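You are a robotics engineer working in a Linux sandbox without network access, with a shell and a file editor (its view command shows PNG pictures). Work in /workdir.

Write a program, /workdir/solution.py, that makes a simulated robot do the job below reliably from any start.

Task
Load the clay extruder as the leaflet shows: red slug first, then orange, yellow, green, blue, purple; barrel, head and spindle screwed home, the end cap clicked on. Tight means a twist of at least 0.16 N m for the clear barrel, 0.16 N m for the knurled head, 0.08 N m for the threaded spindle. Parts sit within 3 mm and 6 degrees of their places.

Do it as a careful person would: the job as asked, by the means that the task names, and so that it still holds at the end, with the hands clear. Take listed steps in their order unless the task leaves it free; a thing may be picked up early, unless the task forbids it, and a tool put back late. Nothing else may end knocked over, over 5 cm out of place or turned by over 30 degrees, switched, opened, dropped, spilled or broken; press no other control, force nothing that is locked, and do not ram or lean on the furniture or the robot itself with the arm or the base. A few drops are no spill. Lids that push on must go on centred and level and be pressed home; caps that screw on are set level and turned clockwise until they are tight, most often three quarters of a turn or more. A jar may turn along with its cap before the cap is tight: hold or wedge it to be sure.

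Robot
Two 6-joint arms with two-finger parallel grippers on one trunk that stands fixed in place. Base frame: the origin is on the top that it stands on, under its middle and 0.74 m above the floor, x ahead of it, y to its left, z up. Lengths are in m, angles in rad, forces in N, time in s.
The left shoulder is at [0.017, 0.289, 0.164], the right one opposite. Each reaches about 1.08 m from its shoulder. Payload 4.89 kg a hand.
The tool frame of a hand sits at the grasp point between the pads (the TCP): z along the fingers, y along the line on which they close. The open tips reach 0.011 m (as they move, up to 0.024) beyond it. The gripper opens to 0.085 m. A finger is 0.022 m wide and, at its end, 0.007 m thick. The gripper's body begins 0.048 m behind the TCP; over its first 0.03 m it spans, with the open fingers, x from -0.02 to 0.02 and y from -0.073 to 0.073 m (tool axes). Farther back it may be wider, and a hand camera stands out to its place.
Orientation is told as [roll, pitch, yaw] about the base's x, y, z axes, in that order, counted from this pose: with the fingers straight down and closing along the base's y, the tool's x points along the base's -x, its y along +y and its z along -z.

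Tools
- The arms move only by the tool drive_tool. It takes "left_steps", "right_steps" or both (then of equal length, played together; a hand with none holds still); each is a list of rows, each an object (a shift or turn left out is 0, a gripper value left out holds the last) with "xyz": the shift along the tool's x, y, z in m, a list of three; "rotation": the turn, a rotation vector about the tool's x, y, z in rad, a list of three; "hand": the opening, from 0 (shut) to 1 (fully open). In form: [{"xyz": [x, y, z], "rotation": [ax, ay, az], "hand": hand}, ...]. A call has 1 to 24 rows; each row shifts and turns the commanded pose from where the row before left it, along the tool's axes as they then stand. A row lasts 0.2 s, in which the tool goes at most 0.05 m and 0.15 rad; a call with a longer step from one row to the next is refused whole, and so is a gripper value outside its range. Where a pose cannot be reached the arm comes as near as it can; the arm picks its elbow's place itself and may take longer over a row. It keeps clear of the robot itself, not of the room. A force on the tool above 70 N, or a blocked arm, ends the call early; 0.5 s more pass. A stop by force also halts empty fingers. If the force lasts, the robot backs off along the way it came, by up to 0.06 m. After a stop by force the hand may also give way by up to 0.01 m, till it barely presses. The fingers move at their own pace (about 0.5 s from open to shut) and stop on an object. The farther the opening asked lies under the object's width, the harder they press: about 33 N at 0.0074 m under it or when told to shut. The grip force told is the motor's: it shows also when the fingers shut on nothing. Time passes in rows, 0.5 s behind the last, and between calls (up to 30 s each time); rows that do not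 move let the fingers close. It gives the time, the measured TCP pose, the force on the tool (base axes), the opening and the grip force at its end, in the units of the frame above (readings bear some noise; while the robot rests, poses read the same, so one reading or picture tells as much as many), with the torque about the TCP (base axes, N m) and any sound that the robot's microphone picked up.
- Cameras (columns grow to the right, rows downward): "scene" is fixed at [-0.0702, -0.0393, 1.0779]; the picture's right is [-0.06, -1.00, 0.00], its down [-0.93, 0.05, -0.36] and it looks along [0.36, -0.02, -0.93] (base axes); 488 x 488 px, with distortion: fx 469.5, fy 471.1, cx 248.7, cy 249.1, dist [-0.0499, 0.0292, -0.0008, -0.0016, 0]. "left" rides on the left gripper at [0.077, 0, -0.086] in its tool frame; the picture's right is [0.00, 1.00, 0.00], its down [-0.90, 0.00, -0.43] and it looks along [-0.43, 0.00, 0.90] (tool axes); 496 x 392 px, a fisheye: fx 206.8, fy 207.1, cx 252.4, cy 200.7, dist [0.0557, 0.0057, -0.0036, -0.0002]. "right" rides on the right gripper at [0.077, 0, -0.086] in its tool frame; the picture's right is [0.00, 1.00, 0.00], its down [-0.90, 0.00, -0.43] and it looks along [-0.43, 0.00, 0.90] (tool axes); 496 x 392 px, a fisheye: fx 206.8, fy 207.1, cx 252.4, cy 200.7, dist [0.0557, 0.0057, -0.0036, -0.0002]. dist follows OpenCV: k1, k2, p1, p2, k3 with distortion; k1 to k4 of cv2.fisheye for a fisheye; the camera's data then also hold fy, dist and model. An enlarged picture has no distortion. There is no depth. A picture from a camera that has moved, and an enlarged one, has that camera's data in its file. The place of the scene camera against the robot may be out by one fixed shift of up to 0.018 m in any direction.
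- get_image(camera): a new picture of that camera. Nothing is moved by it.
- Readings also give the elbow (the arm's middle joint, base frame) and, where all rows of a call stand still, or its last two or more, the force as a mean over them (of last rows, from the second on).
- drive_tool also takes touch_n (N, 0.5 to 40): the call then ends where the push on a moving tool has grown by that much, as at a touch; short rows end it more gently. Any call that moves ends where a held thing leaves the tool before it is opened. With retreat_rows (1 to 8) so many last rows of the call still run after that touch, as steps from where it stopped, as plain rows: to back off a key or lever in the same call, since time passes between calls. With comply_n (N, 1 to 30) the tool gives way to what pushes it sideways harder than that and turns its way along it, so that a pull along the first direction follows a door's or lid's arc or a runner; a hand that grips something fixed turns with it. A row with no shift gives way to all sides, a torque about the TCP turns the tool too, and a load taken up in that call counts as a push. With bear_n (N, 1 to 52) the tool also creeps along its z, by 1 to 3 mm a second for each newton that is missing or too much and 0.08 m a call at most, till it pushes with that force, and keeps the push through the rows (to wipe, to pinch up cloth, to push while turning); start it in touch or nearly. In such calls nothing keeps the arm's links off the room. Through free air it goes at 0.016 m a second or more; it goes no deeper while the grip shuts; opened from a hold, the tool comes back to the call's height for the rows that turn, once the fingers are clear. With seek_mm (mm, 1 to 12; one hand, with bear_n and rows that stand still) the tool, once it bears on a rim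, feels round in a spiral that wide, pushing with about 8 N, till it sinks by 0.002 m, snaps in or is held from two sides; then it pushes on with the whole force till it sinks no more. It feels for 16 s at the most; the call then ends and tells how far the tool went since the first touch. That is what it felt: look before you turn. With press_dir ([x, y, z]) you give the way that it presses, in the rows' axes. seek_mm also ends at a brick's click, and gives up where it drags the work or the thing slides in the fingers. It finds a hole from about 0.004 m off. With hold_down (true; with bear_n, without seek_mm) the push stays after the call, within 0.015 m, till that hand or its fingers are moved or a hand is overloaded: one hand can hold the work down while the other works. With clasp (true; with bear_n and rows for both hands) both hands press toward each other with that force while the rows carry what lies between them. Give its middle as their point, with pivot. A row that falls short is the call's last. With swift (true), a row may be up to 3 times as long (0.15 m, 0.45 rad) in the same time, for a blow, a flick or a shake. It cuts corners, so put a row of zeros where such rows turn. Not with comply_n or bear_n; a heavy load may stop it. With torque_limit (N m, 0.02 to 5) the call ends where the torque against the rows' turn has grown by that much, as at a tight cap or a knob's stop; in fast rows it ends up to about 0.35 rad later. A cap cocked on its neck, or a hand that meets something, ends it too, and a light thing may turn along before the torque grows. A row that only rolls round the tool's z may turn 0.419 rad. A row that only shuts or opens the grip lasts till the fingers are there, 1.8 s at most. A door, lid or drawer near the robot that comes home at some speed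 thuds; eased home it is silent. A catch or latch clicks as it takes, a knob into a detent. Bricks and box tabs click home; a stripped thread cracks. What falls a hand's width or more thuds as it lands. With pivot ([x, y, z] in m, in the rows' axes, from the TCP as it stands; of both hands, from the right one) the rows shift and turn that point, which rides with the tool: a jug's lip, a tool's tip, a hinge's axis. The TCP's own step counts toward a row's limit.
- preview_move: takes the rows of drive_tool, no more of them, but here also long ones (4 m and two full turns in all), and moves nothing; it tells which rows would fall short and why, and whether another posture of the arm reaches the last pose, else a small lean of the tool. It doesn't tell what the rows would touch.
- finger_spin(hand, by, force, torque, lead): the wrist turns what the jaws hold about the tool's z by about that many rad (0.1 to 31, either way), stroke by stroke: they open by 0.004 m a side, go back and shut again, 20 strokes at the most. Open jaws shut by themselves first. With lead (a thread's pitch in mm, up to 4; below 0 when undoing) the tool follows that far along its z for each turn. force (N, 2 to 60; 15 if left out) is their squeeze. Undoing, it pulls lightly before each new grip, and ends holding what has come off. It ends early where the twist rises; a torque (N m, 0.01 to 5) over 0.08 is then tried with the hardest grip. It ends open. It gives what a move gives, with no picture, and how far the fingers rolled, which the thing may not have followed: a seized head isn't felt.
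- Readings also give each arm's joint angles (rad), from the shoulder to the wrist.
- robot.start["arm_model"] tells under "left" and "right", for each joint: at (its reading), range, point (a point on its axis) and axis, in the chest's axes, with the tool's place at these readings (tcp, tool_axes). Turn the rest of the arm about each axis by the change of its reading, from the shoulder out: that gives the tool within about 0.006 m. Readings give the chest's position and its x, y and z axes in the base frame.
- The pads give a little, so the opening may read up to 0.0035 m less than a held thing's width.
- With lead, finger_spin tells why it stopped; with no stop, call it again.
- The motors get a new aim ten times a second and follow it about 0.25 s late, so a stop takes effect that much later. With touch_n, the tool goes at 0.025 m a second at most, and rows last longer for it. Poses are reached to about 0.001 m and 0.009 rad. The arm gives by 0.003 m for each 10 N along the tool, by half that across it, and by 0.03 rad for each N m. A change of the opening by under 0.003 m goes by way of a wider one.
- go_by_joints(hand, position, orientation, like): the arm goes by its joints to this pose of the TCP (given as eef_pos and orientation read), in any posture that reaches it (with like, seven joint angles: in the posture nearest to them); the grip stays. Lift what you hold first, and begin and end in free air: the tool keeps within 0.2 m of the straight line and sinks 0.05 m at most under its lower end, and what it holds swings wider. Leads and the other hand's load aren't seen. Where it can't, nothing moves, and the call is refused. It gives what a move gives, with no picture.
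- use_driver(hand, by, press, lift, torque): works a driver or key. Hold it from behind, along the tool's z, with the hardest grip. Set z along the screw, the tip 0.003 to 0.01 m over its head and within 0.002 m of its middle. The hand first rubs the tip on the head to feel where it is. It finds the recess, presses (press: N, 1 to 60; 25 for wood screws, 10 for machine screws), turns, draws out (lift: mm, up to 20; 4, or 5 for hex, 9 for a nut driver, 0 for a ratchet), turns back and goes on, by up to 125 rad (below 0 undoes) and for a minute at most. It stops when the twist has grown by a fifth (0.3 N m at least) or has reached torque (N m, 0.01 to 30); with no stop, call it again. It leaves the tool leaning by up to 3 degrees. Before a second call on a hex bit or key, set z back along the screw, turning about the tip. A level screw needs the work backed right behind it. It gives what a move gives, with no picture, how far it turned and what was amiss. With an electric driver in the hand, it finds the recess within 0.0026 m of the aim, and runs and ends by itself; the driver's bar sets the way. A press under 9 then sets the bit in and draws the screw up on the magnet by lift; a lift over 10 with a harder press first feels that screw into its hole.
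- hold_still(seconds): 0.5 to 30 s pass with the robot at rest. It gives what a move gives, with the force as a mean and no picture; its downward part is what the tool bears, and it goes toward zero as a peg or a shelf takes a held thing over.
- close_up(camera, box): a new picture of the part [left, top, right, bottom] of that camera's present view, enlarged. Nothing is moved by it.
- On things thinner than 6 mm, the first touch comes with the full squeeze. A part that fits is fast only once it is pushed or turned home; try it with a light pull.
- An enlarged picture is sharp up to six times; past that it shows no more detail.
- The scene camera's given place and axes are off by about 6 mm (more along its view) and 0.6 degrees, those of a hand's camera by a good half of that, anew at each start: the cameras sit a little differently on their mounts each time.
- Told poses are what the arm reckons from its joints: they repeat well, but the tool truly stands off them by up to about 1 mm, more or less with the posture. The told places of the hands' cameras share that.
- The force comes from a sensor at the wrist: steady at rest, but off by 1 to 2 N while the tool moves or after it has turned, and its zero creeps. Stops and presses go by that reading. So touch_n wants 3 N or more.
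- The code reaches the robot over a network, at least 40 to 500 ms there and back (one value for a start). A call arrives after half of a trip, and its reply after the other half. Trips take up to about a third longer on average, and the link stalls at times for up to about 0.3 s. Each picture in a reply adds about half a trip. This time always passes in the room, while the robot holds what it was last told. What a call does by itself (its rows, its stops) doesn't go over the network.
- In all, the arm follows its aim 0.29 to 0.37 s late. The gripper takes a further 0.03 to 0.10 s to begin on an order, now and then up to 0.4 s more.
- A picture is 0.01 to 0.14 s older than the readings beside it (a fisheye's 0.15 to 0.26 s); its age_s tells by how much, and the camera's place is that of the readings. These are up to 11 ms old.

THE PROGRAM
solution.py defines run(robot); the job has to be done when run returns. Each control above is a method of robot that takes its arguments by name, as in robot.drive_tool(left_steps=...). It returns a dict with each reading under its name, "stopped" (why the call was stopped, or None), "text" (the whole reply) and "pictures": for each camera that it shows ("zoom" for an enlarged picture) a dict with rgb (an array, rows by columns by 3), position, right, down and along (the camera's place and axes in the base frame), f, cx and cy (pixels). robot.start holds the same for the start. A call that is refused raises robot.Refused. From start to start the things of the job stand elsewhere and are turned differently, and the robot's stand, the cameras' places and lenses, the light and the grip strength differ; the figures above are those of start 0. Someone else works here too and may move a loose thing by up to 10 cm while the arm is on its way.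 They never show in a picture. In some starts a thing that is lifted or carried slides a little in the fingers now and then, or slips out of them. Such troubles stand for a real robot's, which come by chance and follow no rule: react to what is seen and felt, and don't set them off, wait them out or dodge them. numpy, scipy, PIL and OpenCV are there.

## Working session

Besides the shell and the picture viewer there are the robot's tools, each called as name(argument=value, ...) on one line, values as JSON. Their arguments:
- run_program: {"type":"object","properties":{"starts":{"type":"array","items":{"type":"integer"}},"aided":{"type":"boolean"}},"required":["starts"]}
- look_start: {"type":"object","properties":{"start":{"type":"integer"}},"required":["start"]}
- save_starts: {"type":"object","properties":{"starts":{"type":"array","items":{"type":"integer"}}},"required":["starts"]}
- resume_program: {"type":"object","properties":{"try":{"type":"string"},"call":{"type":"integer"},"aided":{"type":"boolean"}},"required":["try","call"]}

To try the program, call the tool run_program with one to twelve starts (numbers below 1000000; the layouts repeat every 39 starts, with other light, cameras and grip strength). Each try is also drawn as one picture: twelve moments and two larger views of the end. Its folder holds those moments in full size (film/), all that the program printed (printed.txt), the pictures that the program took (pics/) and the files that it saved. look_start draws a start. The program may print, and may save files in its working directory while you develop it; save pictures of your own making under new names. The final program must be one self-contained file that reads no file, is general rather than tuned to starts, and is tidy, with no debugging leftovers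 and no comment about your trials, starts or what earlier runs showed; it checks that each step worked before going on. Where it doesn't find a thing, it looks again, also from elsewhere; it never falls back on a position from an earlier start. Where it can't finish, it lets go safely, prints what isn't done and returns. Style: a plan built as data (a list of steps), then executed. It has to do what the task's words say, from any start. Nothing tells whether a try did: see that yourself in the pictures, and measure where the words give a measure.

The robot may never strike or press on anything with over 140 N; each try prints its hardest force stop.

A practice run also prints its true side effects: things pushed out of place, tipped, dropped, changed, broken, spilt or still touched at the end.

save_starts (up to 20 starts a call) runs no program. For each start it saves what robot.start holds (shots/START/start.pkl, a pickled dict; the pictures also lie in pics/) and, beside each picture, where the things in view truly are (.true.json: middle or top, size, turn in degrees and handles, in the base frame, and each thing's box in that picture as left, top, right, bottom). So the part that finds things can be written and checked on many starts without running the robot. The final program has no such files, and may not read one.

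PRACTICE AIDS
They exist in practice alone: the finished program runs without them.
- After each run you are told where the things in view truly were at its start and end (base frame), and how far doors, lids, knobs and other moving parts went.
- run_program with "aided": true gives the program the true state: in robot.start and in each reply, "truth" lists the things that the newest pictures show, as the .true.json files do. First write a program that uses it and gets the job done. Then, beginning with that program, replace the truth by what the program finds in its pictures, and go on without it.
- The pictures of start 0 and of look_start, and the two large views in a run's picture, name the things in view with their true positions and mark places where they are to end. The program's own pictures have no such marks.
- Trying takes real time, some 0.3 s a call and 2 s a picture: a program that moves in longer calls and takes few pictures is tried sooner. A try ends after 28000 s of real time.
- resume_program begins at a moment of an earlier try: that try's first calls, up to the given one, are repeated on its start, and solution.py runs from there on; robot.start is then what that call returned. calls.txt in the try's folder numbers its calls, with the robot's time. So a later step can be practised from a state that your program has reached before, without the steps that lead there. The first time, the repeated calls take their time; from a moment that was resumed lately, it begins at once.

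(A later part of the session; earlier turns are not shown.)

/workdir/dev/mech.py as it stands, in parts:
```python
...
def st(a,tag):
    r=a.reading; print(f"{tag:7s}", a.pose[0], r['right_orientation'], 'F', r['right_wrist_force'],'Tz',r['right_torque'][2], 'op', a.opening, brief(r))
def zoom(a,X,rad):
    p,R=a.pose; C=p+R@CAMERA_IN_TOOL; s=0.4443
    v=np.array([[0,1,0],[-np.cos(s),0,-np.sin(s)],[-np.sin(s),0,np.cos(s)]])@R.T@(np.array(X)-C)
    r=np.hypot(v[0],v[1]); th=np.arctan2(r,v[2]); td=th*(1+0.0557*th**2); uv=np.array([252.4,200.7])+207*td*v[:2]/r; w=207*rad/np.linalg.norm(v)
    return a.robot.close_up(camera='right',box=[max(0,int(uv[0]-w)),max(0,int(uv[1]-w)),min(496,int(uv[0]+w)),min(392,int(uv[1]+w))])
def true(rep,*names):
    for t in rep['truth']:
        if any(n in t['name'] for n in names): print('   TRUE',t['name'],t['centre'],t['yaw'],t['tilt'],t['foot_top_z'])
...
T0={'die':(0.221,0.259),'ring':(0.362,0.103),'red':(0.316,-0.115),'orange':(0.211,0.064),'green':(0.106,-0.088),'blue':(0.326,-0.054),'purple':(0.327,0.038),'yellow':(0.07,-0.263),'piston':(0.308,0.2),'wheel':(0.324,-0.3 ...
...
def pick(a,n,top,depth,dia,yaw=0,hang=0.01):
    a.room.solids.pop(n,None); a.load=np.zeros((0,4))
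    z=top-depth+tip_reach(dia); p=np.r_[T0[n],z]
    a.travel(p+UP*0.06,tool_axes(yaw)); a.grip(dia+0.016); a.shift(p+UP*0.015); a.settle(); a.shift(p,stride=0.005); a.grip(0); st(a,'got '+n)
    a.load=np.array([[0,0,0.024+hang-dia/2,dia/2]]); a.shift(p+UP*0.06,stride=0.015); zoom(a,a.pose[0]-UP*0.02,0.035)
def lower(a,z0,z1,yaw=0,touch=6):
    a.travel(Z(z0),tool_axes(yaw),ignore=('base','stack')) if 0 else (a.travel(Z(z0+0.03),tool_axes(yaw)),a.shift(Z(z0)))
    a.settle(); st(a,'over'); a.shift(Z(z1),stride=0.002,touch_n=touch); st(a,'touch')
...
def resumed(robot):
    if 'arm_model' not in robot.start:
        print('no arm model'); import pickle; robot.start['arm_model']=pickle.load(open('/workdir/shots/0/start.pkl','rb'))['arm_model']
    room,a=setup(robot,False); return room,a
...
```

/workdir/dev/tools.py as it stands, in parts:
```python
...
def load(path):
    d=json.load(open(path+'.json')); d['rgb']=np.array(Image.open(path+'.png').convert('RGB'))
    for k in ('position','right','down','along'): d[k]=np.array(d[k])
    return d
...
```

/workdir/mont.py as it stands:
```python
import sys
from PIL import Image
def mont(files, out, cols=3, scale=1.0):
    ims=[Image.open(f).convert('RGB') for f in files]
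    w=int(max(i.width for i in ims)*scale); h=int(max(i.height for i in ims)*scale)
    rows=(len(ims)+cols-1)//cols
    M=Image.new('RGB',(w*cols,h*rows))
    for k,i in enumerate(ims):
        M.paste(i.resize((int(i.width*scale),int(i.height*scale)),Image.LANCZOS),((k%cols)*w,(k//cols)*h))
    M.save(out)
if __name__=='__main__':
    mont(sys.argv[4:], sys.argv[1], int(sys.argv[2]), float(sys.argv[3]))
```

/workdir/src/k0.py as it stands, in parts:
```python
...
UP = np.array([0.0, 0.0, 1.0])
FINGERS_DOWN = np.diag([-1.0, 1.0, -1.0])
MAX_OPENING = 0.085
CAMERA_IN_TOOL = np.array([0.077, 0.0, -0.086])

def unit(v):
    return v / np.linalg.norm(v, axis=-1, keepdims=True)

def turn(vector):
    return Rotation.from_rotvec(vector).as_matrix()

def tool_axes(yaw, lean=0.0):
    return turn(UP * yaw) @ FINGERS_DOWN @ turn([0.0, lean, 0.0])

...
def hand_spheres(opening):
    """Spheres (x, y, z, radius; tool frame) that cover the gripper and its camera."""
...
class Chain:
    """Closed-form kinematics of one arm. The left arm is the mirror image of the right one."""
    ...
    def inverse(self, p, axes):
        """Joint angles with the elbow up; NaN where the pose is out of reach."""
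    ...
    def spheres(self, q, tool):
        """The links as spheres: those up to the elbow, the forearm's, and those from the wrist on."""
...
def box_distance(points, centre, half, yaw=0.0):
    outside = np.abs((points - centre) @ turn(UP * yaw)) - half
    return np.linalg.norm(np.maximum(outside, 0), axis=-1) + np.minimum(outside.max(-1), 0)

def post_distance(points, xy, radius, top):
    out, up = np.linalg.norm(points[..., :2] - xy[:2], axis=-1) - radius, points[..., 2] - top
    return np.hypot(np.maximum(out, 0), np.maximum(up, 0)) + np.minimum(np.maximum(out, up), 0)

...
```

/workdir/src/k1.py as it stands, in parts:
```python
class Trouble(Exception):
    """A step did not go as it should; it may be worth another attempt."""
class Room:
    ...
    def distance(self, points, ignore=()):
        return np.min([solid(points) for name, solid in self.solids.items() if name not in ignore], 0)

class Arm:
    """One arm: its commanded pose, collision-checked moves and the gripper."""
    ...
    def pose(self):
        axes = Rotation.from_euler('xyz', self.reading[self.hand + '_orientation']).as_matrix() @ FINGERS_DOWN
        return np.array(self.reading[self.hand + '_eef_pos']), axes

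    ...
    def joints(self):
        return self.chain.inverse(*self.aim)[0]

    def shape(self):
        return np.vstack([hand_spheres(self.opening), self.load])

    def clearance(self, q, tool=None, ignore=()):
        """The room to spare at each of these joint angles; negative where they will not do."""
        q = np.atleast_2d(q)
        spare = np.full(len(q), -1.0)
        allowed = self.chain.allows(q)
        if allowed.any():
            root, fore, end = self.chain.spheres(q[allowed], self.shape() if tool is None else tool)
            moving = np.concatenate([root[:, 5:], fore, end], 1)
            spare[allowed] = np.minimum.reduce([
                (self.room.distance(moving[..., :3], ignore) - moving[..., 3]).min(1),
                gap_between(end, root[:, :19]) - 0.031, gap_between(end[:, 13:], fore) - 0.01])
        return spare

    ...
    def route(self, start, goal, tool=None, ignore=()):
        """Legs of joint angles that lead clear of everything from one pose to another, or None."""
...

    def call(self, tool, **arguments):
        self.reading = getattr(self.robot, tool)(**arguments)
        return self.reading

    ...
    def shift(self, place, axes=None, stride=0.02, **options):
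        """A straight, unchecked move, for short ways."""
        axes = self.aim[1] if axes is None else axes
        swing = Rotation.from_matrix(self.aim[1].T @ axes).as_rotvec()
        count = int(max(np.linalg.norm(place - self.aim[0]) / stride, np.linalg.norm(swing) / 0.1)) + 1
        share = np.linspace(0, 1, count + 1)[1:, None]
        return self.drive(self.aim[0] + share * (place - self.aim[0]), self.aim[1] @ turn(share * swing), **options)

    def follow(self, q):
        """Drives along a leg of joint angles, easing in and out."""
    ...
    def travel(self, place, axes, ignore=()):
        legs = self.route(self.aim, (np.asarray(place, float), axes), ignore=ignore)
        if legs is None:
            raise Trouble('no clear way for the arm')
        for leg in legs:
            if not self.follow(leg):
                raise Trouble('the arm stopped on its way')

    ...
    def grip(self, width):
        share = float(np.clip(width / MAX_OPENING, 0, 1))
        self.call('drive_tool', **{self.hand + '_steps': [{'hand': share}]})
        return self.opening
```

View /workdir/runs/016_start0/film.png

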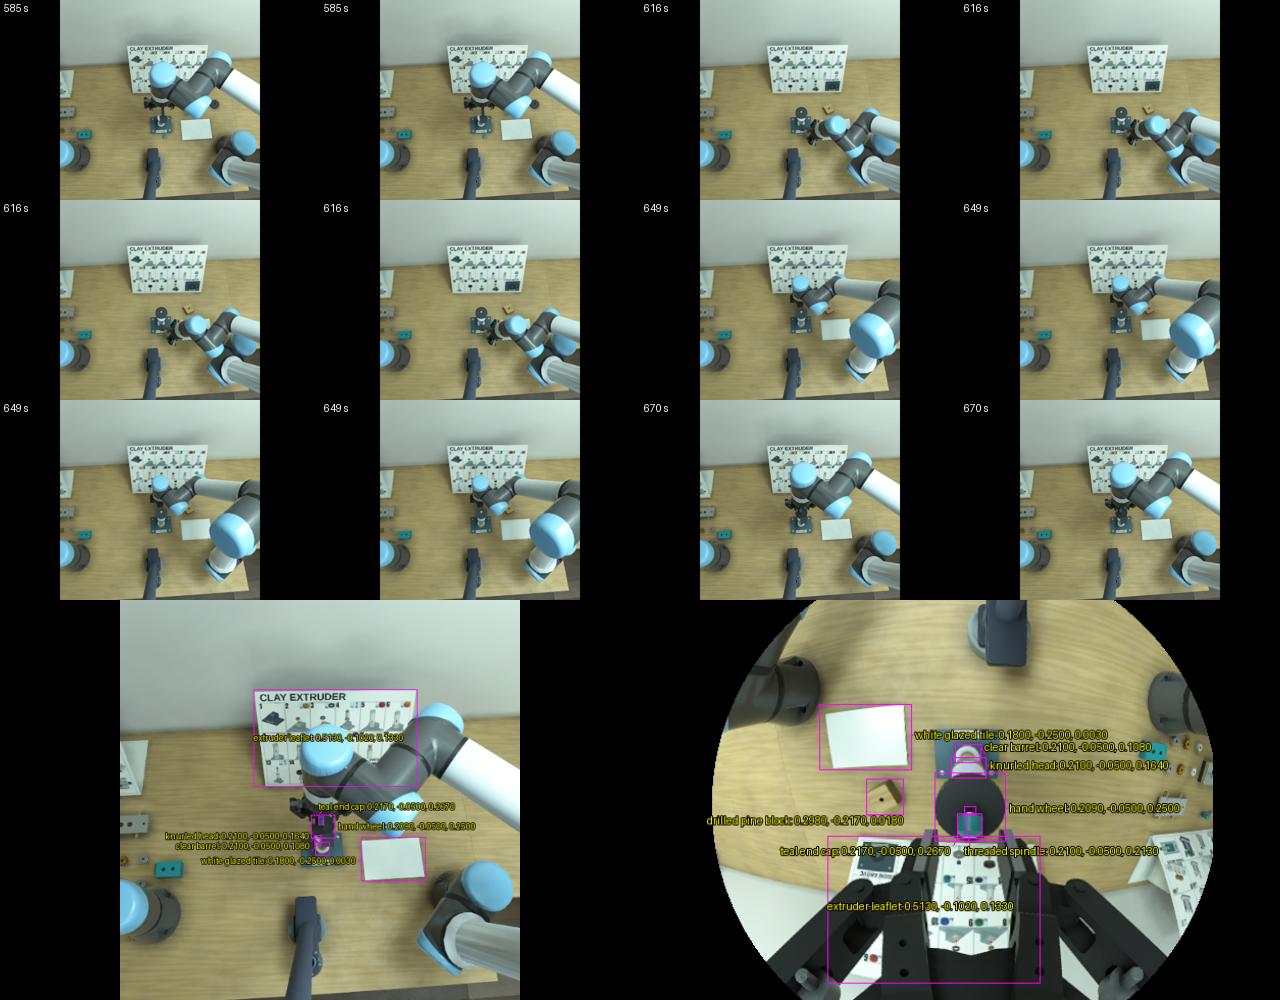

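```bash
cd /workdir
tail -37 runs/016_start0/calls.txt | head -20; cat > dev/e13.py <<'EOF'
def run(robot):
    room,a=resumed(robot); room.solids.pop('barrel'); room.solids.pop('spindle')
    room.solids['stack']=lambda P:post_distance(P,S,0.028,0.267)
    room.solids.pop('base')
    T0['cap']=(0.340,-0.045)
    a.shift(a.aim[0]+UP*0.05)
    pick(a,'cap',0.015,0.010,0.018,yaw=0.0,hang=0.01)
    lower(a,0.295,0.265,touch=5); true(zoom(a,Z(0.262),0.03),'cap')
    for n in (10,20,30):
        a.shift(a.aim[0]-UP*0.008,stride=0.002,touch_n=n); st(a,'press'); true(zoom(a,Z(0.262),0.03),'cap')
        if 'click' in a.reading['text']: print(a.reading['text']); break
    a.grip(0.035); a.load=np.zeros((0,4)); a.shift(Z(0.33)); true(zoom(a,Z(0.262),0.04),'wheel','cap')
EOF
cat src/k0.py src/k1.py dev/mech.py dev/e13.py > solution.py
```

```text
257 608.8 s drive_tool
258 610.0 s drive_tool
259 614.0 s drive_tool
260 616.4 s drive_tool
261 617.5 s drive_tool
262 619.1 s drive_tool
263 620.2 s drive_tool
264 621.6 s drive_tool
265 624.3 s drive_tool
266 629.8 s drive_tool
267 631.5 s drive_tool
268 634.1 s drive_tool
269 639.2 s drive_tool
270 640.3 s drive_tool
271 641.5 s drive_tool
272 641.6 s close_up
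273 643.3 s drive_tool
274 644.9 s drive_tool
275 646.2 s drive_tool
276 647.8 s drive_tool
```

resume_program(try="016_start0", call=271, aided=true)

```text
start 0: the program crashed; ended at 643 s after 1 calls; force stops 0; side effects: none; picture: runs/017_start0/film.png
truly, at the start (base frame, m): brass die middle [0.221, 0.259, 0.006], turned 63.0 degrees; seal ring middle [0.362, 0.103, 0.004], turned -172.0 degrees; red clay slug middle [0.316, -0.115, 0.006], turned -15.0 degrees; orange clay slug middle [0.211, 0.064, 0.006], turned -71.0 degrees; yellow clay slug middle [0.07, -0.263, 0.006], turned 34.0 degrees; green clay slug middle [0.106, -0.088, 0.006], turned 66.0 degrees; blue clay slug middle [0.326, -0.054, 0.006], turned -92.0 degrees; purple clay slug middle [0.327, 0.038, 0.006], turned -13.0 degrees; white piston middle [0.308, 0.2, 0.008], turned 56.0 degrees; hand wheel middle [0.324, -0.379, 0.006], turned 117.0 degrees; clear barrel middle [0.135, 0.132, 0.056], turned 0.0 degrees; knurled head middle [0.319, 0.334, 0.011], turned 106.0 degrees; threaded spindle middle [0.298, -0.217, 0.058], turned -65.0 degrees; teal end cap middle [0.148, -0.066, 0.008], turned -61.0 degrees; extruder leaflet middle [0.513, -0.102, 0.133], turned -92.0 degrees
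truly, at the end (base frame, m): red clay slug middle [0.21, -0.05, 0.076], turned -9.0 degrees; orange clay slug middle [0.21, -0.05, 0.088], turned -66.0 degrees; yellow clay slug middle [0.21, -0.049, 0.1], turned -171.0 degrees; green clay slug middle [0.211, -0.05, 0.112], turned 120.0 degrees; blue clay slug middle [0.21, -0.05, 0.124], turned -32.0 degrees; purple clay slug middle [0.21, -0.05, 0.136], turned 45.0 degrees; white piston middle [0.21, -0.05, 0.15], turned 68.0 degrees; hand wheel middle [0.209, -0.05, 0.25], turned 116.0 degrees; clear barrel middle [0.21, -0.05, 0.108], turned 0.0 degrees; knurled head middle [0.21, -0.05, 0.164], turned 106.0 degrees; threaded spindle middle [0.21, -0.05, 0.213], turned -59.0 degrees; teal end cap middle [0.34, -0.045, 0.008], turned 134.0 degrees; extruder leaflet middle [0.513, -0.102, 0.133], turned -92.0 degrees; drilled pine block middle [0.298, -0.217, 0.018], turned -65.0 degrees; white glazed tile middle [0.18, -0.25, 0.003], turned -90.0 degrees
Traceback (most recent call last):
  File "solution.py", line 349, in run
    pick(a,'cap',0.015,0.010,0.018,yaw=0.0,hang=0.01)
    ~~~~^^^^^^^^^^^^^^^^^^^^^^^^^^^^^^^^^^^^^^^^^^^^^
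  File "solution.py", line 330, in pick
    a.travel(p+UP*0.06,tool_axes(yaw)); a.grip(dia+0.016); a.shift(p+UP*0.015); a.settle(); a.shift(p,stride=0.005); a.grip(0); st(a,'got '+n)
    ~~~~~~~~^^^^^^^^^^^^^^^^^^^^^^^^^^
  File "solution.py", line 279, in travel
    raise Trouble('no clear way for the arm')
<run_path>.Trouble: no clear way for the arm
```

```bash
cd /workdir && sed -i "s/    room.solids.pop('base')/    room.solids.pop('base'); room.solids['leaflet']=lambda P:box_distance(P,[0.62,-0.1,0],[0.11,0.22,0.27])/" dev/e13.py && cat src/k0.py src/k1.py dev/mech.py dev/e13.py > solution.py && cat > tmp/c.py <<'EOF'
exec(open('src/k0.py').read()); exec(open('src/k1.py').read())
import pickle
np.set_printoptions(precision=4,suppress=True,linewidth=200)
s=pickle.load(open('shots/0/start.pkl','rb'))
ch=Chain('right',s)
q=ch.inverse(np.array([0.34,-0.045,0.029]),tool_axes(0)); print(q)
root,fore,end=ch.spheres(q,hand_spheres(0.018))
S=np.array([0.2107,-0.0507,0])
for n,sp in (('end',end[0]),):
    print(n); print(np.c_[sp,post_distance(sp[:,:3],S,0.028,0.267)-sp[:,3],box_distance(sp[:,:3],[0.55,-0.1,0],[0.11,0.22,0.27])-sp[:,3]][np.r_[0:13,-5:0]])
EOF
python3 tmp/c.py
```

```text
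[[0.6389 0.2441 2.2199 2.464  1.5708 0.6389]]
end
[[ 0.3474 -0.2226  0.271   0.044   0.1477  0.0486]
 [ 0.3255 -0.1931  0.271   0.044   0.111   0.0705]
 [ 0.3036 -0.1636  0.271   0.044   0.0743  0.0924]
 [ 0.2816 -0.1341  0.271   0.044   0.0376  0.1144]
 [ 0.2597 -0.1046  0.271   0.044   0.0011  0.1363]
 [ 0.2437 -0.1166  0.271   0.044   0.0018  0.1523]
 [ 0.2758 -0.0927  0.271   0.044   0.0056  0.1202]
 [ 0.3079 -0.0689  0.271   0.044   0.027   0.0881]
 [ 0.34   -0.045   0.271   0.044   0.0575  0.056 ]
 [ 0.34   -0.045   0.296   0.044   0.0615  0.0593]
 [ 0.34   -0.045   0.2593  0.044   0.0574  0.056 ]
 [ 0.34   -0.045   0.2227  0.044   0.0574  0.056 ]
 [ 0.34   -0.045   0.186   0.044   0.0574  0.056 ]
 [ 0.34   -0.045   0.101   0.026   0.0754  0.074 ]
 [ 0.34   -0.045   0.134   0.041   0.0604  0.059 ]
 [ 0.34   -0.045   0.159   0.042   0.0594  0.058 ]
 [ 0.29   -0.045   0.144   0.026   0.0255  0.124 ]
 [ 0.26   -0.045   0.126   0.028  -0.0064  0.152 ]]
```

```bash
cd /workdir && sed -i "s/0.018,yaw=0.0,hang/0.018,yaw=1.57,hang/" dev/e13.py && cat src/k0.py src/k1.py dev/mech.py dev/e13.py > solution.py
```

```text
(no output)
```

resume_program(try="016_start0", call=271, aided=true)

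```text
start 0: the program ran to its end; ended at 673 s after 25 calls; force stops 0; side effects: none; picture: runs/018_start0/film.png
truly, at the start (base frame, m): brass die middle [0.221, 0.259, 0.006], turned 63.0 degrees; seal ring middle [0.362, 0.103, 0.004], turned -172.0 degrees; red clay slug middle [0.316, -0.115, 0.006], turned -15.0 degrees; orange clay slug middle [0.211, 0.064, 0.006], turned -71.0 degrees; yellow clay slug middle [0.07, -0.263, 0.006], turned 34.0 degrees; green clay slug middle [0.106, -0.088, 0.006], turned 66.0 degrees; blue clay slug middle [0.326, -0.054, 0.006], turned -92.0 degrees; purple clay slug middle [0.327, 0.038, 0.006], turned -13.0 degrees; white piston middle [0.308, 0.2, 0.008], turned 56.0 degrees; hand wheel middle [0.324, -0.379, 0.006], turned 117.0 degrees; clear barrel middle [0.135, 0.132, 0.056], turned 0.0 degrees; knurled head middle [0.319, 0.334, 0.011], turned 106.0 degrees; threaded spindle middle [0.298, -0.217, 0.058], turned -65.0 degrees; teal end cap middle [0.148, -0.066, 0.008], turned -61.0 degrees; extruder leaflet middle [0.513, -0.102, 0.133], turned -92.0 degrees
truly, at the end (base frame, m): hand wheel middle [0.21, -0.05, 0.25], turned 116.0 degrees; clear barrel middle [0.21, -0.05, 0.108], turned 0.0 degrees; knurled head middle [0.21, -0.05, 0.164], turned 106.0 degrees; teal end cap middle [0.21, -0.05, 0.264], turned 38.0 degrees; drilled pine block middle [0.298, -0.217, 0.018], turned -65.0 degrees; white glazed tile middle [0.18, -0.25, 0.003], turned -90.0 degrees; extruder leaflet middle [0.513, -0.102, 0.133], turned -92.0 degrees
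got cap [ 0.3398 -0.0448  0.0282] [0.002, 0.005, 1.569] F [0.4, 0.6, -1.1] Tz 0.06 op 0.0176 hardest press of base, trunk or arm so far: 74 N
over    [ 0.2103 -0.0509  0.2954] [0.002, 0.0, -0.003] F [0.3, 0.1, -1.4] Tz 0.12 op 0.0176 hardest press of base, trunk or arm so far: 74 N
touch   [ 0.2103 -0.0504  0.2855] [0.003, 0.0, -0.003] F [0.1, 1.3, 1.9] Tz -0.01 op 0.0176 hardest press of base, trunk or arm so far: 74 N | stopped in row 7 : TOUCH; 
   TRUE teal end cap [0.21, -0.051, 0.265] 44.0 0 [0.257, 0.272]
press   [ 0.2102 -0.0502  0.2843] [0.009, 0.002, -0.002] F [-0.3, 0.2, 0.1] Tz 0.01 op 0.0176 heard: snap | hardest press of base, trunk or arm so far: 74 N | stopped in row 5 : TOUCH; 
   TRUE teal end cap [0.21, -0.05, 0.264] 43.0 0 [0.256, 0.271]
press   [ 0.2105 -0.0501  0.2842] [0.005, 0.0, -0.002] F [-2.0, 1.1, 19.5] Tz 0.01 op 0.0176 hardest press of base, trunk or arm so far: 74 N
   TRUE teal end cap [0.21, -0.05, 0.263] 43.0 0 [0.256, 0.271]
press   [ 0.2112 -0.0497  0.2798] [0.004, -0.002, 0.0] F [-2.8, 0.9, 26.9] Tz 0.04 op 0.0176 hardest press of base, trunk or arm so far: 74 N
   TRUE teal end cap [0.211, -0.05, 0.263] 38.0 0 [0.256, 0.271]
   TRUE hand wheel [0.21, -0.05, 0.25] 116.0 0 [0.244, 0.256]
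   TRUE teal end cap [0.21, -0.05, 0.264] 38.0 0 [0.256, 0.271]
```

```bash
cd /workdir
ls runs/003_start0/pics/*zoom.png | wc -l; python3 mont.py tmp/a.png 6 0.55 $(ls runs/003_start0/pics/*zoom.png | head -24)
```

```text
13
```

View /workdir/tmp/a.png

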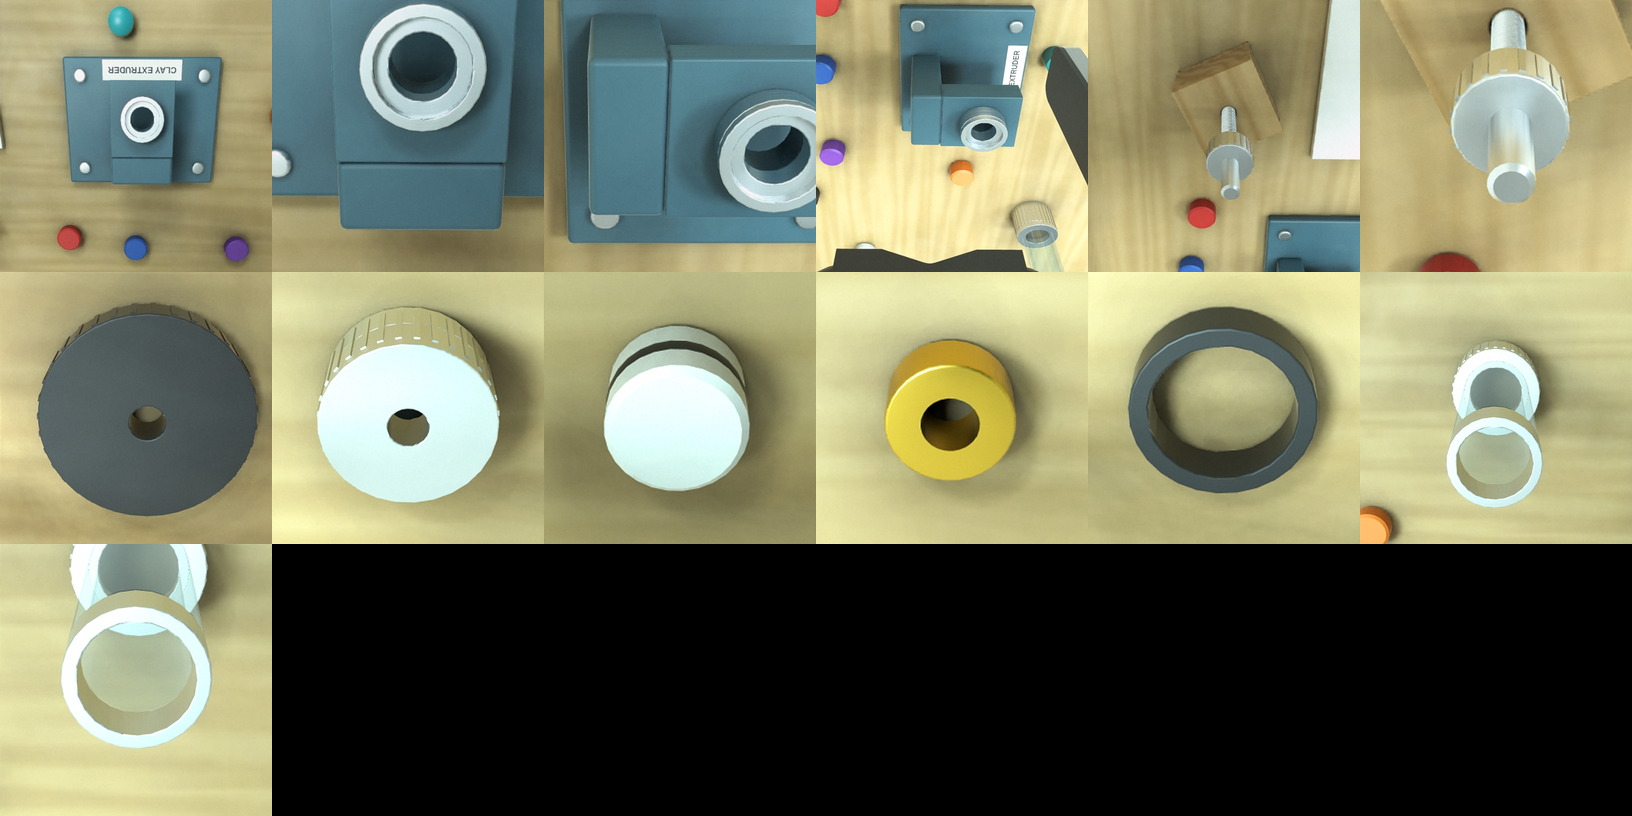

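```bash
cd /workdir && python3 - <<'EOF'
import json,glob,pickle,numpy as np
for f in sorted(glob.glob('runs/003_start0/pics/*zoom.json'))[:5]:
    d=json.load(open(f)); print({k:(np.round(v,3).tolist() if not isinstance(v,str) else v) for k,v in d.items()})
s=pickle.load(open('shots/0/start.pkl','rb'))
print(s['arm_model']['right']['range']); print(s.keys())
for n in range(27):
    s=pickle.load(open(f'shots/{n}/start.pkl','rb'))
    print(n,np.round(s['chest position'],4),np.round(s['arm_model']['right']['point'][0],4),np.round(s['right_eef_pos'],2),np.round(s['left_eef_pos'],2),np.round(s['right_orientation'],2))
print(json.load(open(glob.glob('shots/0/pics/*scene.true.json')[0])))
EOF
```

```text
{'position': [0.184, -0.052, 0.335], 'right': [-0.0, 1.0, 0.0], 'down': [0.903, -0.0, 0.43], 'along': [0.43, 0.0, -0.903], 'f': 694.6, 'cx': 247.4, 'cy': 476.4, 'age_s': 0.226}
{'position': [0.175, -0.051, 0.214], 'right': [0.0, 1.0, 0.001], 'down': [0.903, -0.0, 0.43], 'along': [0.43, 0.001, -0.903], 'f': 1185.8, 'cx': 253.4, 'cy': 399.8, 'age_s': 0.225}
{'position': [0.25, -0.128, 0.214], 'right': [-1.0, 0.004, 0.004], 'down': [0.005, 0.901, 0.433], 'along': [-0.002, 0.433, -0.901], 'f': 1260.3, 'cx': 113.4, 'cy': 265.3, 'age_s': 0.218}
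{'position': [0.251, -0.228, 0.214], 'right': [-1.0, -0.004, -0.003], 'down': [-0.005, 0.902, 0.432], 'along': [0.001, 0.432, -0.902], 'f': 609.6, 'cx': 184.5, 'cy': -24.6, 'age_s': 0.22}
{'position': [0.301, -0.327, 0.246], 'right': [-1.0, -0.004, -0.0], 'down': [-0.004, 0.905, 0.425], 'along': [-0.002, 0.425, -0.905], 'f': 719.5, 'cx': 241.5, 'cy': 181.9, 'age_s': 0.232}
[[-2.96706, 2.96706], [-1.65806, 1.95477], [0.0, 0.0], [0.03491, 2.86234], [-1.15192, 4.76475], [-2.96706, 2.96706], [-3.05433, 3.05433]]
dict_keys(['stopped', 'text', 't', 'left_eef_pos', 'left_orientation', 'left_wrist_force', 'left_torque', 'left_opening', 'left_grip_force', 'left_joint angles', 'left_elbow', 'right_eef_pos', 'right_orientation', 'right_wrist_force', 'right_torque', 'right_opening', 'right_grip_force', 'right_joint angles', 'right_elbow', 'chest position', 'chest axes', 'pictures', 'arm_model'])
0 [-1.00e-04 -0.00e+00  1.64e-01] [ 0.06 -0.42  0.  ] [ 0.57 -0.46  0.31] [0.55 0.12 0.28] [0. 0. 0.]
1 [ 1.000e-04 -1.000e-04  1.641e-01] [ 0.06 -0.42  0.  ] [ 0.4  -0.49  0.35] [ 0.47 -0.06  0.27] [-0.  0.  0.]
2 [-1.000e-04 -1.000e-04  1.642e-01] [ 0.06 -0.42  0.  ] [ 0.45 -0.52  0.34] [0.56 0.05 0.35] [-0.  0.  0.]
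3 [1.00e-04 1.00e-04 1.64e-01] [ 0.06 -0.42  0.  ] [ 0.46 -0.47  0.29] [0.56 0.08 0.34] [0. 0. 0.]
4 [-2.000e-04  1.000e-04  1.641e-01] [ 0.06 -0.42  0.  ] [ 0.43 -0.64  0.32] [ 0.39 -0.05  0.37] [-0. -0. -0.]
5 [-1.000e-04 -2.000e-04  1.642e-01] [ 0.06 -0.42  0.  ] [ 0.52 -0.61  0.3 ] [ 0.47 -0.08  0.35] [ 0. -0.  0.]
6 [-1.000e-04 -1.000e-04  1.641e-01] [ 0.06 -0.42  0.  ] [ 0.63 -0.51  0.34] [0.47 0.1  0.36] [0. 0. 0.]
7 [-1.000e-04  1.000e-04  1.641e-01] [ 0.06 -0.42  0.  ] [ 0.49 -0.28  0.29] [0.58 0.16 0.31] [0. 0. 0.]
8 [-1.00e-04  2.00e-04  1.64e-01] [ 0.06 -0.42  0.  ] [ 0.36 -0.51  0.35] [ 0.39 -0.04  0.33] [-0.  0.  0.]
9 [0.000e+00 1.000e-04 1.639e-01] [ 0.06 -0.42  0.  ] [ 0.53 -0.57  0.36] [ 0.38 -0.06  0.36] [0. 0. 0.]
10 [-0.00e+00  1.00e-04  1.64e-01] [ 0.06 -0.42  0.  ] [ 0.39 -0.52  0.31] [ 0.39 -0.04  0.35] [0. 0. 0.]
11 [ 1.000e-04 -0.000e+00  1.639e-01] [ 0.06 -0.42  0.  ] [ 0.4  -0.44  0.3 ] [ 0.56 -0.04  0.33] [0. 0. 0.]
12 [-1.000e-04 -0.000e+00  1.639e-01] [ 0.06 -0.42  0.  ] [ 0.56 -0.34  0.32] [0.52 0.21 0.27] [0. 0. 0.]
13 [-0.00e+00  1.00e-04  1.64e-01] [ 0.06 -0.42  0.  ] [ 0.52 -0.6   0.35] [ 0.39 -0.04  0.37] [0. 0. 0.]
14 [ 1.000e-04 -2.000e-04  1.642e-01] [ 0.06 -0.42  0.  ] [ 0.44 -0.35  0.28] [0.56 0.06 0.34] [0. 0. 0.]
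15 [ 2.000e-04 -1.000e-04  1.639e-01] [ 0.06 -0.42  0.  ] [ 0.48 -0.36  0.36] [0.55 0.09 0.32] [0. 0. 0.]
16 [-1.000e-04  0.000e+00  1.642e-01] [ 0.06 -0.42  0.  ] [ 0.48 -0.58  0.31] [0.56 0.03 0.36] [-0.  0.  0.]
17 [0.00e+00 1.00e-04 1.64e-01] [ 0.06 -0.42  0.  ] [ 0.57 -0.47  0.32] [0.6  0.13 0.28] [ 0. -0.  0.]
18 [-1.000e-04  1.000e-04  1.639e-01] [ 0.06 -0.42  0.  ] [ 0.46 -0.64  0.34] [ 0.38 -0.06  0.36] [-0.  0.  0.]
19 [-2.000e-04 -1.000e-04  1.639e-01] [ 0.06 -0.42  0.  ] [ 0.51 -0.53  0.28] [0.56 0.03 0.32] [ 0. -0.  0.]
20 [-0.    -0.     0.164] [ 0.06 -0.42  0.  ] [ 0.42 -0.53  0.33] [ 0.38 -0.08  0.35] [-0.    0.    0.01]
21 [1.000e-04 1.000e-04 1.639e-01] [ 0.06 -0.42  0.  ] [ 0.44 -0.63  0.29] [ 0.38 -0.06  0.31] [ 0. -0.  0.]
22 [-0.00e+00  1.00e-04  1.64e-01] [ 0.06 -0.42  0.  ] [ 0.5  -0.55  0.33] [ 0.38 -0.06  0.3 ] [ 0. -0.  0.]
23 [-0.00e+00  1.00e-04  1.64e-01] [ 0.06 -0.42  0.  ] [ 0.41 -0.5   0.29] [0.56 0.03 0.33] [-0. -0.  0.]
24 [ 0.     -0.      0.1638] [ 0.06 -0.42  0.  ] [ 0.5  -0.35  0.34] [0.56 0.02 0.36] [ 0.  0. -0.]
25 [-1.000e-04  2.000e-04  1.643e-01] [ 0.06 -0.42  0.  ] [ 0.54 -0.48  0.32] [0.47 0.09 0.36] [ 0. -0.  0.]
26 [ 1.00e-04 -2.00e-04  1.64e-01] [ 0.06 -0.42  0.  ] [ 0.53 -0.46  0.28] [0.56 0.02 0.31] [ 0.  0. -0.]
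{'time_s': 0.0, 'things': [{'name': 'brass die', 'centre': [0.221, 0.259, 0.006], 'size': [0.022, 0.022, 0.011], 'yaw': 63.0, 'tilt': 0, 'foot_top_z': [0.0, 0.011], 'box': [109, 304, 120, 315]}, {'name': 'seal ring', 'centre': [0.362, 0.103, 0.004], 'size': [0.029, 0.028, 0.008], 'yaw': -172.0, 'tilt': 0, 'foot_top_z': [0.0, 0.008], 'box': [175, 245, 187, 257]}, {'name': 'red clay slug', 'centre': [0.316, -0.115, 0.006], 'size': [0.021, 0.021, 0.012], 'yaw': -15.0, 'tilt': 0, 'foot_top_z': [0.0, 0.012], 'box': [266, 258, 275, 268]}, {'name': 'orange clay slug', 'centre': [0.211, 0.064, 0.006], 'size': [0.021, 0.021, 0.012], 'yaw': -71.0, 'tilt': 0, 'foot_top_z': [0.0, 0.012], 'box': [194, 305, 203, 314]}, {'name': 'yellow clay slug', 'centre': [0.07, -0.263, 0.006], 'size': [0.021, 0.021, 0.012], 'yaw': 34.0, 'tilt': 0, 'foot_top_z': [0.0, 0.012], 'box': [338, 358, 349, 368]}, {'name': 'green clay slug', 'centre': [0.106, -0.088, 0.006], 'size': [0.021, 0.021, 0.012], 'yaw': 66.0, 'tilt': 0, 'foot_top_z': [0.0, 0.012], 'box': [261, 346, 270, 356]}, {'name': 'blue clay slug', 'centre': [0.326, -0.054, 0.006], 'size': [0.021, 0.021, 0.012], 'yaw': -92.0, 'tilt': 0, 'foot_top_z': [0.0, 0.012], 'box': [241, 256, 250, 266]}, {'name': 'purple clay slug', 'centre': [0.327, 0.038, 0.006], 'size': [0.021, 0.021, 0.012], 'yaw': -13.0, 'tilt': 0, 'foot_top_z': [0.0, 0.012], 'box': [203, 257, 212, 268]}, {'name': 'white piston', 'centre': [0.308, 0.2, 0.008], 'size': [0.022, 0.022, 0.016], 'yaw': 56.0, 'tilt': 0, 'foot_top_z': [0.0, 0.016], 'box': [135, 268, 146, 278]}, {'name': 'hand wheel', 'centre': [0.324, -0.379, 0.006], 'size': [0.054, 0.051, 0.012], 'yaw': 117.0, 'tilt': 0, 'foot_top_z': [0.0, 0.012], 'box': [365, 243, 388, 266]}, {'name': 'clear barrel', 'centre': [0.135, 0.132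, 0.056], 'size': [0.039, 0.037, 0.111], 'yaw': 0.0, 'tilt': 0, 'foot_top_z': [0.0, 0.111], 'box': [154, 328, 178, 353]}, {'name': 'knurled head', 'centre': [0.319, 0.334, 0.011], 'size': [0.039, 0.037, 0.022], 'yaw': 106.0, 'tilt': 0, 'foot_top_z': [0.0, 0.022], 'box': [76, 262, 95, 280]}, {'name': 'threaded spindle', 'centre': [0.298, -0.217, 0.058], 'size': [0.022, 0.022, 0.103], 'yaw': -65.0, 'tilt': 0, 'foot_top_z': [0.006, 0.109], 'box': [313, 252, 323, 266]}, {'name': 'teal end cap', 'centre': [0.148, -0.066, 0.008], 'size': [0.018, 0.018, 0.015], 'yaw': -61.0, 'tilt': 0, 'foot_top_z': [0.0, 0.015], 'box': [251, 329, 259, 338]}, {'name': 'extruder leaflet', 'centre': [0.513, -0.102, 0.133], 'size': [0.42, 0.193, 0.265], 'yaw': -92.0, 'tilt': 0, 'foot_top_z': [0.0, 0.265], 'box': [163, 109, 362, 227]}]}
```

```bash
cd /workdir && python3 mont.py tmp/a.png 7 0.5 $(for n in $(seq 0 26); do ls shots/$n/pics/*scene.png; done)
```

```text
(no output)
```

View /workdir/tmp/a.png

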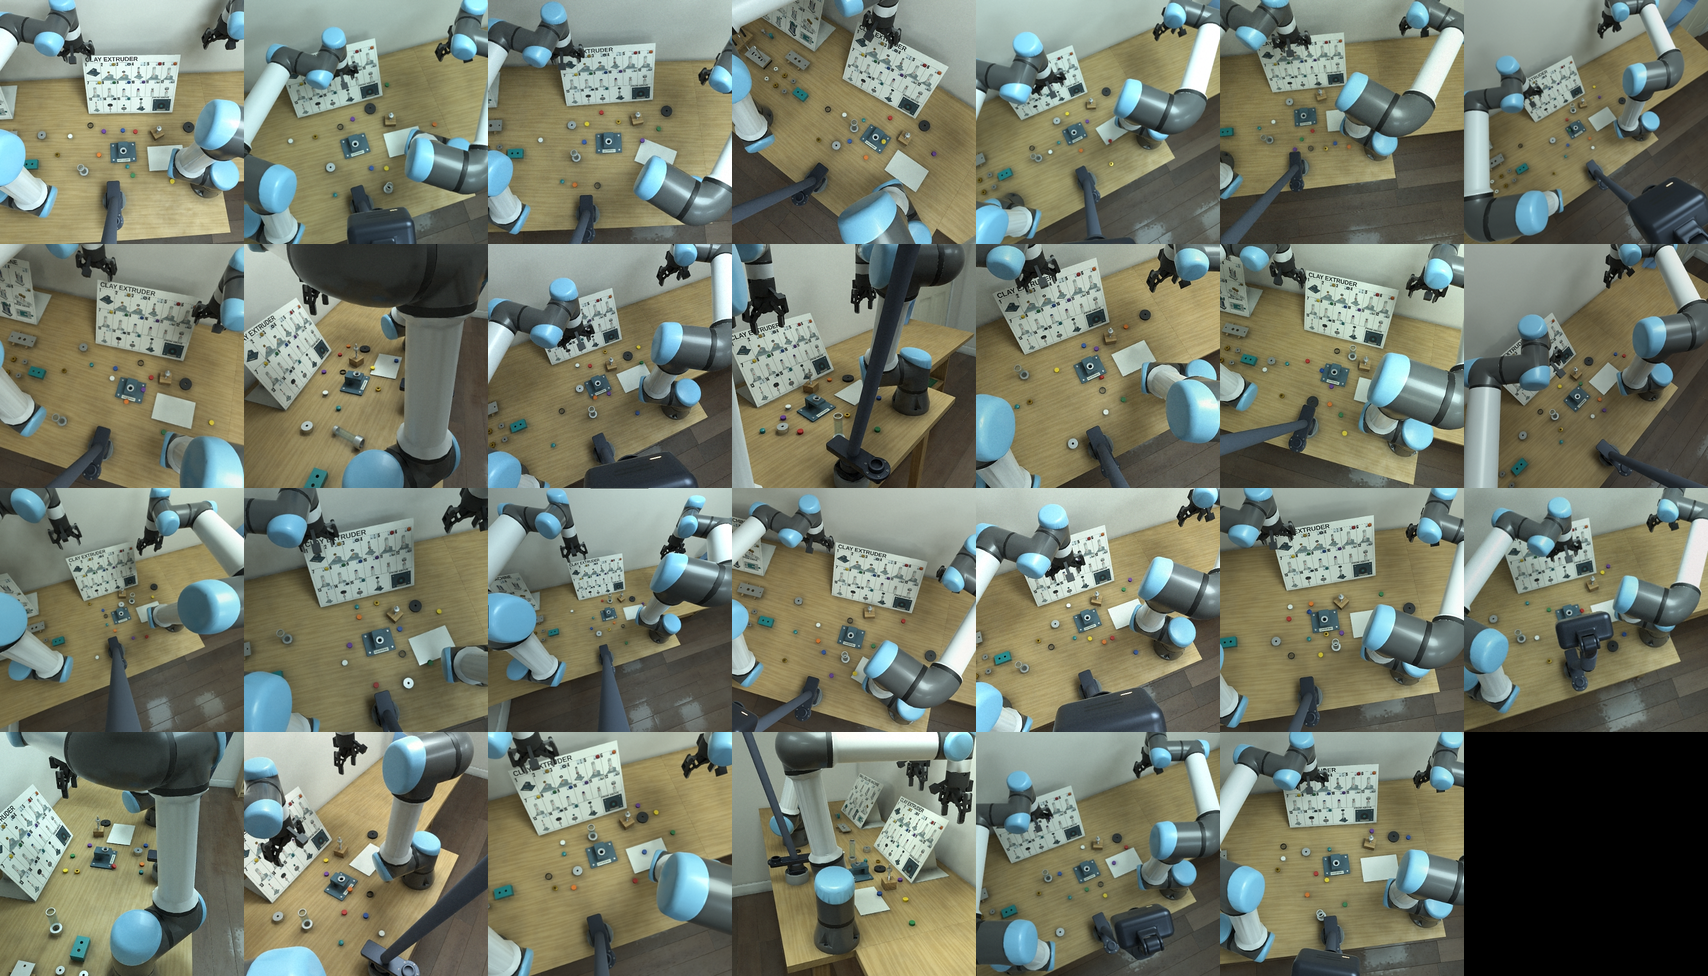

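```bash
cd /workdir && python3 - <<'EOF'
import re
s=open('src/k0.py').read()
s=s.replace('''    return turn(UP * yaw) @ FINGERS_DOWN @ turn([0.0, lean, 0.0])''','''    """Fingers down, leant toward the camera's side by `lean`, then turned about the vertical by `yaw`."""
    return turn(np.multiply.outer(yaw, UP)) @ FINGERS_DOWN @ turn(np.multiply.outer(lean, [0.0, 1.0, 0.0]))

def grid(*values):
    return [axis.ravel() for axis in np.meshgrid(*values)]''')
s=s.replace("CAMERA_IN_TOOL = np.array([0.077, 0.0, -0.086])\n","CAMERA_IN_TOOL = np.array([0.077, 0.0, -0.086])\nYAWS = np.radians(np.arange(-180, 180, 15))\n")
open('src/k0.py','w').write(s)
s=open('src/k1.py').read()
s=s.replace('''            moving = np.concatenate([root[:, 5:], fore, end], 1)
            spare[allowed] = np.minimum.reduce([
                (self.room.distance(moving[..., :3], ignore) - moving[..., 3]).min(1),
''','''            moving = np.concatenate([root[:, 5:], fore, end], 1)
            moving[:, :root.shape[1] - 5 + fore.shape[1] + 13, 3] += 0.012
            spare[allowed] = np.minimum.reduce([
                (self.room.distance(moving[..., :3], ignore) - moving[..., 3]).min(1),
''')
s=s.replace('''    def call(self, tool, **arguments):''','''    def ranked(self, places, axes, cost, spare):
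        """Indices of the poses that can be reached from here, the best first."""
        effort = np.abs(self.chain.inverse(places, axes) - self.joints) @ [0.1, 0.1, 0.1, 0.1, 0.1, 0.04]
        cost = np.where(spare > 0, cost + np.nan_to_num(effort) - 40 * np.minimum(spare, 0.015), np.inf)
        return [i for i in np.argsort(cost)[:25] if np.isfinite(cost[i])]

    def call(self, tool, **arguments):''')
open('src/k1.py','w').write(s)
EOF
cat > src/k2.py <<'EOF'

class View:
    """An enlarged picture of a hand camera, with its pose corrected for how the camera sits on its mount."""

    def __init__(self, picture, mount):
        self.rgb = np.asarray(picture['rgb'], np.float32)
        self.focal, self.middle = picture['f'], np.array([picture['cx'], picture['cy']])
        self.told = np.array(picture['position']), np.array([picture[way] for way in ('right', 'down', 'along')])
        self.correct(mount)

    def correct(self, mount):
        self.position = self.told[0] + mount[:3] @ self.told[1]
        self.axes = turn(mount[3:]).T @ self.told[1]

    def project(self, points):
        seen = (points - self.position) @ self.axes.T
        return self.middle + self.focal * seen[..., :2] / np.maximum(seen[..., 2:], 1e-3)

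    def rays(self, pixels):
        flat = (pixels - self.middle) / self.focal
        return unit(np.concatenate([flat, np.ones(flat.shape[:-1] + (1,))], -1) @ self.axes)

    def sample(self, image, points):
        """The image's values where these points (rows by columns) appear; NaN outside the picture."""
        pixels = self.project(points).astype(np.float32)
        return cv2.remap(image, pixels, None, cv2.INTER_LINEAR, borderValue=(np.nan,) * 4)

class Eye:
    """The camera on an arm's hand."""

    def __init__(self, arm):
        self.arm, self.mount = arm, np.zeros(6)
        self.lens = arm.call('get_image', camera=arm.hand)['pictures'][arm.hand]
        self.axes_in_tool = np.array([self.lens[way] for way in ('right', 'down', 'along')]) @ arm.pose[1]

    def shoot(self, target, span):
        """An enlarged picture of what lies within `span` of the target."""
        place, axes = self.arm.pose
        seen = self.axes_in_tool @ ((target - place) @ axes - CAMERA_IN_TOOL)
        angle = np.arctan2(np.hypot(*seen[:2]), seen[2])
        bent = angle * (1 + self.lens['dist'][0] * angle ** 2)
        middle = np.array([self.lens['cx'], self.lens['cy']]) + self.lens['f'] * bent * unit(seen[:2] + 1e-9)
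        half = int(np.clip(self.lens['f'] * np.arctan(span / np.linalg.norm(seen)), 30, 150))
        column, row = np.clip(middle, half, np.array(self.lens['rgb'].shape[1::-1]) - half).astype(int).tolist()
        reply = self.arm.call('close_up', camera=self.arm.hand,
                              box=[column - half, row - half, column + half, row + half])
        return View(reply['pictures']['zoom'], self.mount)

    def aim(self, target, distance, slant=0.0, yaw=None, ignore=(), shun=()):
        """Takes the camera to where it has a free view of the target, about `slant` off the vertical."""
        arm = self.arm
        yaws, slants, offs, farther = grid(YAWS, [-0.9, -0.65, -0.4, -0.2, 0.0, 0.2, 0.4], [0.0, 0.2, 0.4], [1, 1.4])
        axes, sight = tool_axes(yaws, offs - slants), tool_axes(yaws, -slants)[..., 2]
        cameras = target - distance * farther[:, None] * sight
        places = cameras - axes @ CAMERA_IN_TOOL
        spare = arm.clearance(arm.chain.inverse(places, axes))
        way = np.linspace(0.015, distance, 16)[:, None]
        free = (arm.room.distance(target - way * sight[:, None], ('table', 'unseen') + ignore) + 0.02 * way.T).min(1)
        cost = 2 * np.abs(np.abs(slants) - slant) + 0.5 * np.abs(offs - slants) + farther
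        cost += 100 * np.clip(0.014 - free, 0, None)
        if yaw is not None:
            cost += 1 - np.cos(yaws - yaw)
        for view in shun:
            cost += 10 * np.clip(0.35 - np.linalg.norm(unit(target - view.position) - sight, axis=1), 0, None)
        for i in arm.ranked(places, axes, cost, spare):
            if arm.route(arm.aim, (places[i], axes[i])):
                return arm.travel(places[i], axes[i])
        raise Trouble('no place to look from')

def park(robot, arm):
    """Raises both hands and folds the other arm away behind its own base."""
    idle = Arm(robot, 'left', arm.room)
    for each in (arm, idle):
        each.shift(np.r_[each.aim[0][:2], 0.42], stride=0.04)
    folded = np.array([idle.joints[0], -0.55, 1.85, 1.3, np.pi / 2, 0.0])
    for q in (folded, np.r_[-2.7, folded[1:]], np.array([-2.7, -0.05, 1.5, 1.45, np.pi / 2, 0.0])):
        if not idle.follow(np.linspace(idle.joints, q, 60)):
            raise Trouble('the idle arm stopped on its way')
    arm.room.solids['idle arm'] = lambda points: np.minimum(
        post_distance(points, idle.chain.base, 0.078, 0.25),
        box_distance(points, idle.chain.base + [-0.12, 0.05, 0.35], [0.25, 0.25, 0.42]))
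EOF
cat > tmp/c.py <<'EOF'
exec(open('src/k0.py').read()); exec(open('src/k1.py').read())
import pickle
np.set_printoptions(precision=3,suppress=True,linewidth=200)
s=pickle.load(open('shots/0/start.pkl','rb'))
ch=Chain('left',s)
for q in ([-2.7,-0.05,1.5,1.45,np.pi/2,0],[-2.35,-0.05,1.5,1.45,np.pi/2,0]):
    root,fore,end=ch.spheres(np.array([q]),hand_spheres(0.085))
    print(root[0]); print(fore[0][[0,-1]]); print(end[0][[0,4,8,12]])
print(s['pictures']['right'].keys())
EOF
python3 tmp/c.py
```

```text
[[0.06  0.42  0.014 0.075]
 [0.06  0.42  0.044 0.075]
 [0.06  0.42  0.104 0.062]
 [0.06  0.42  0.149 0.062]
 [0.06  0.42  0.194 0.062]
 [0.083 0.47  0.164 0.063]
 [0.098 0.501 0.164 0.063]
 [0.113 0.532 0.164 0.063]
 [0.128 0.563 0.164 0.063]
 [0.119 0.545 0.164 0.054]
 [0.121 0.544 0.211 0.054]
 [0.124 0.544 0.258 0.054]
 [0.126 0.544 0.305 0.054]
 [0.129 0.544 0.353 0.054]
 [0.131 0.543 0.4   0.054]
 [0.134 0.543 0.447 0.054]
 [0.136 0.543 0.494 0.054]
 [0.139 0.542 0.541 0.054]
 [0.141 0.542 0.588 0.054]
 [0.082 0.417 0.588 0.062]
 [0.104 0.463 0.588 0.062]
 [0.125 0.509 0.588 0.062]
 [0.147 0.554 0.588 0.062]]
[[ 0.082  0.417  0.588  0.042]
 [-0.27   0.584  0.636  0.042]]
[[-0.278  0.565  0.636  0.044]
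 [-0.215  0.698  0.636  0.044]
 [-0.306  0.741  0.636  0.044]
 [-0.306  0.741  0.551  0.044]]
[[0.06  0.42  0.014 0.075]
 [0.06  0.42  0.044 0.075]
 [0.06  0.42  0.104 0.062]
 [0.06  0.42  0.149 0.062]
 [0.06  0.42  0.194 0.062]
 [0.099 0.459 0.164 0.063]
 [0.124 0.483 0.164 0.063]
 [0.148 0.507 0.164 0.063]
 [0.173 0.532 0.164 0.063]
 [0.158 0.517 0.164 0.054]
 [0.16  0.516 0.211 0.054]
 [0.163 0.515 0.258 0.054]
 [0.165 0.514 0.305 0.054]
 [0.167 0.512 0.353 0.054]
 [0.169 0.511 0.4   0.054]
 [0.171 0.51  0.447 0.054]
 [0.174 0.509 0.494 0.054]
 [0.176 0.508 0.541 0.054]
 [0.178 0.507 0.588 0.054]
 [0.08  0.41  0.588 0.062]
 [0.116 0.445 0.588 0.062]
 [0.152 0.481 0.588 0.062]
 [0.188 0.516 0.588 0.062]]
[[ 0.08   0.41   0.588  0.042]
 [-0.194  0.687  0.636  0.042]]
[[-0.208  0.673  0.636  0.044]
 [-0.103  0.776  0.636  0.044]
 [-0.174  0.847  0.636  0.044]
 [-0.174  0.847  0.551  0.044]]
dict_keys(['position', 'right', 'down', 'along', 'f', 'cx', 'cy', 'fy', 'dist', 'model', 'age_s', 'rgb'])
```

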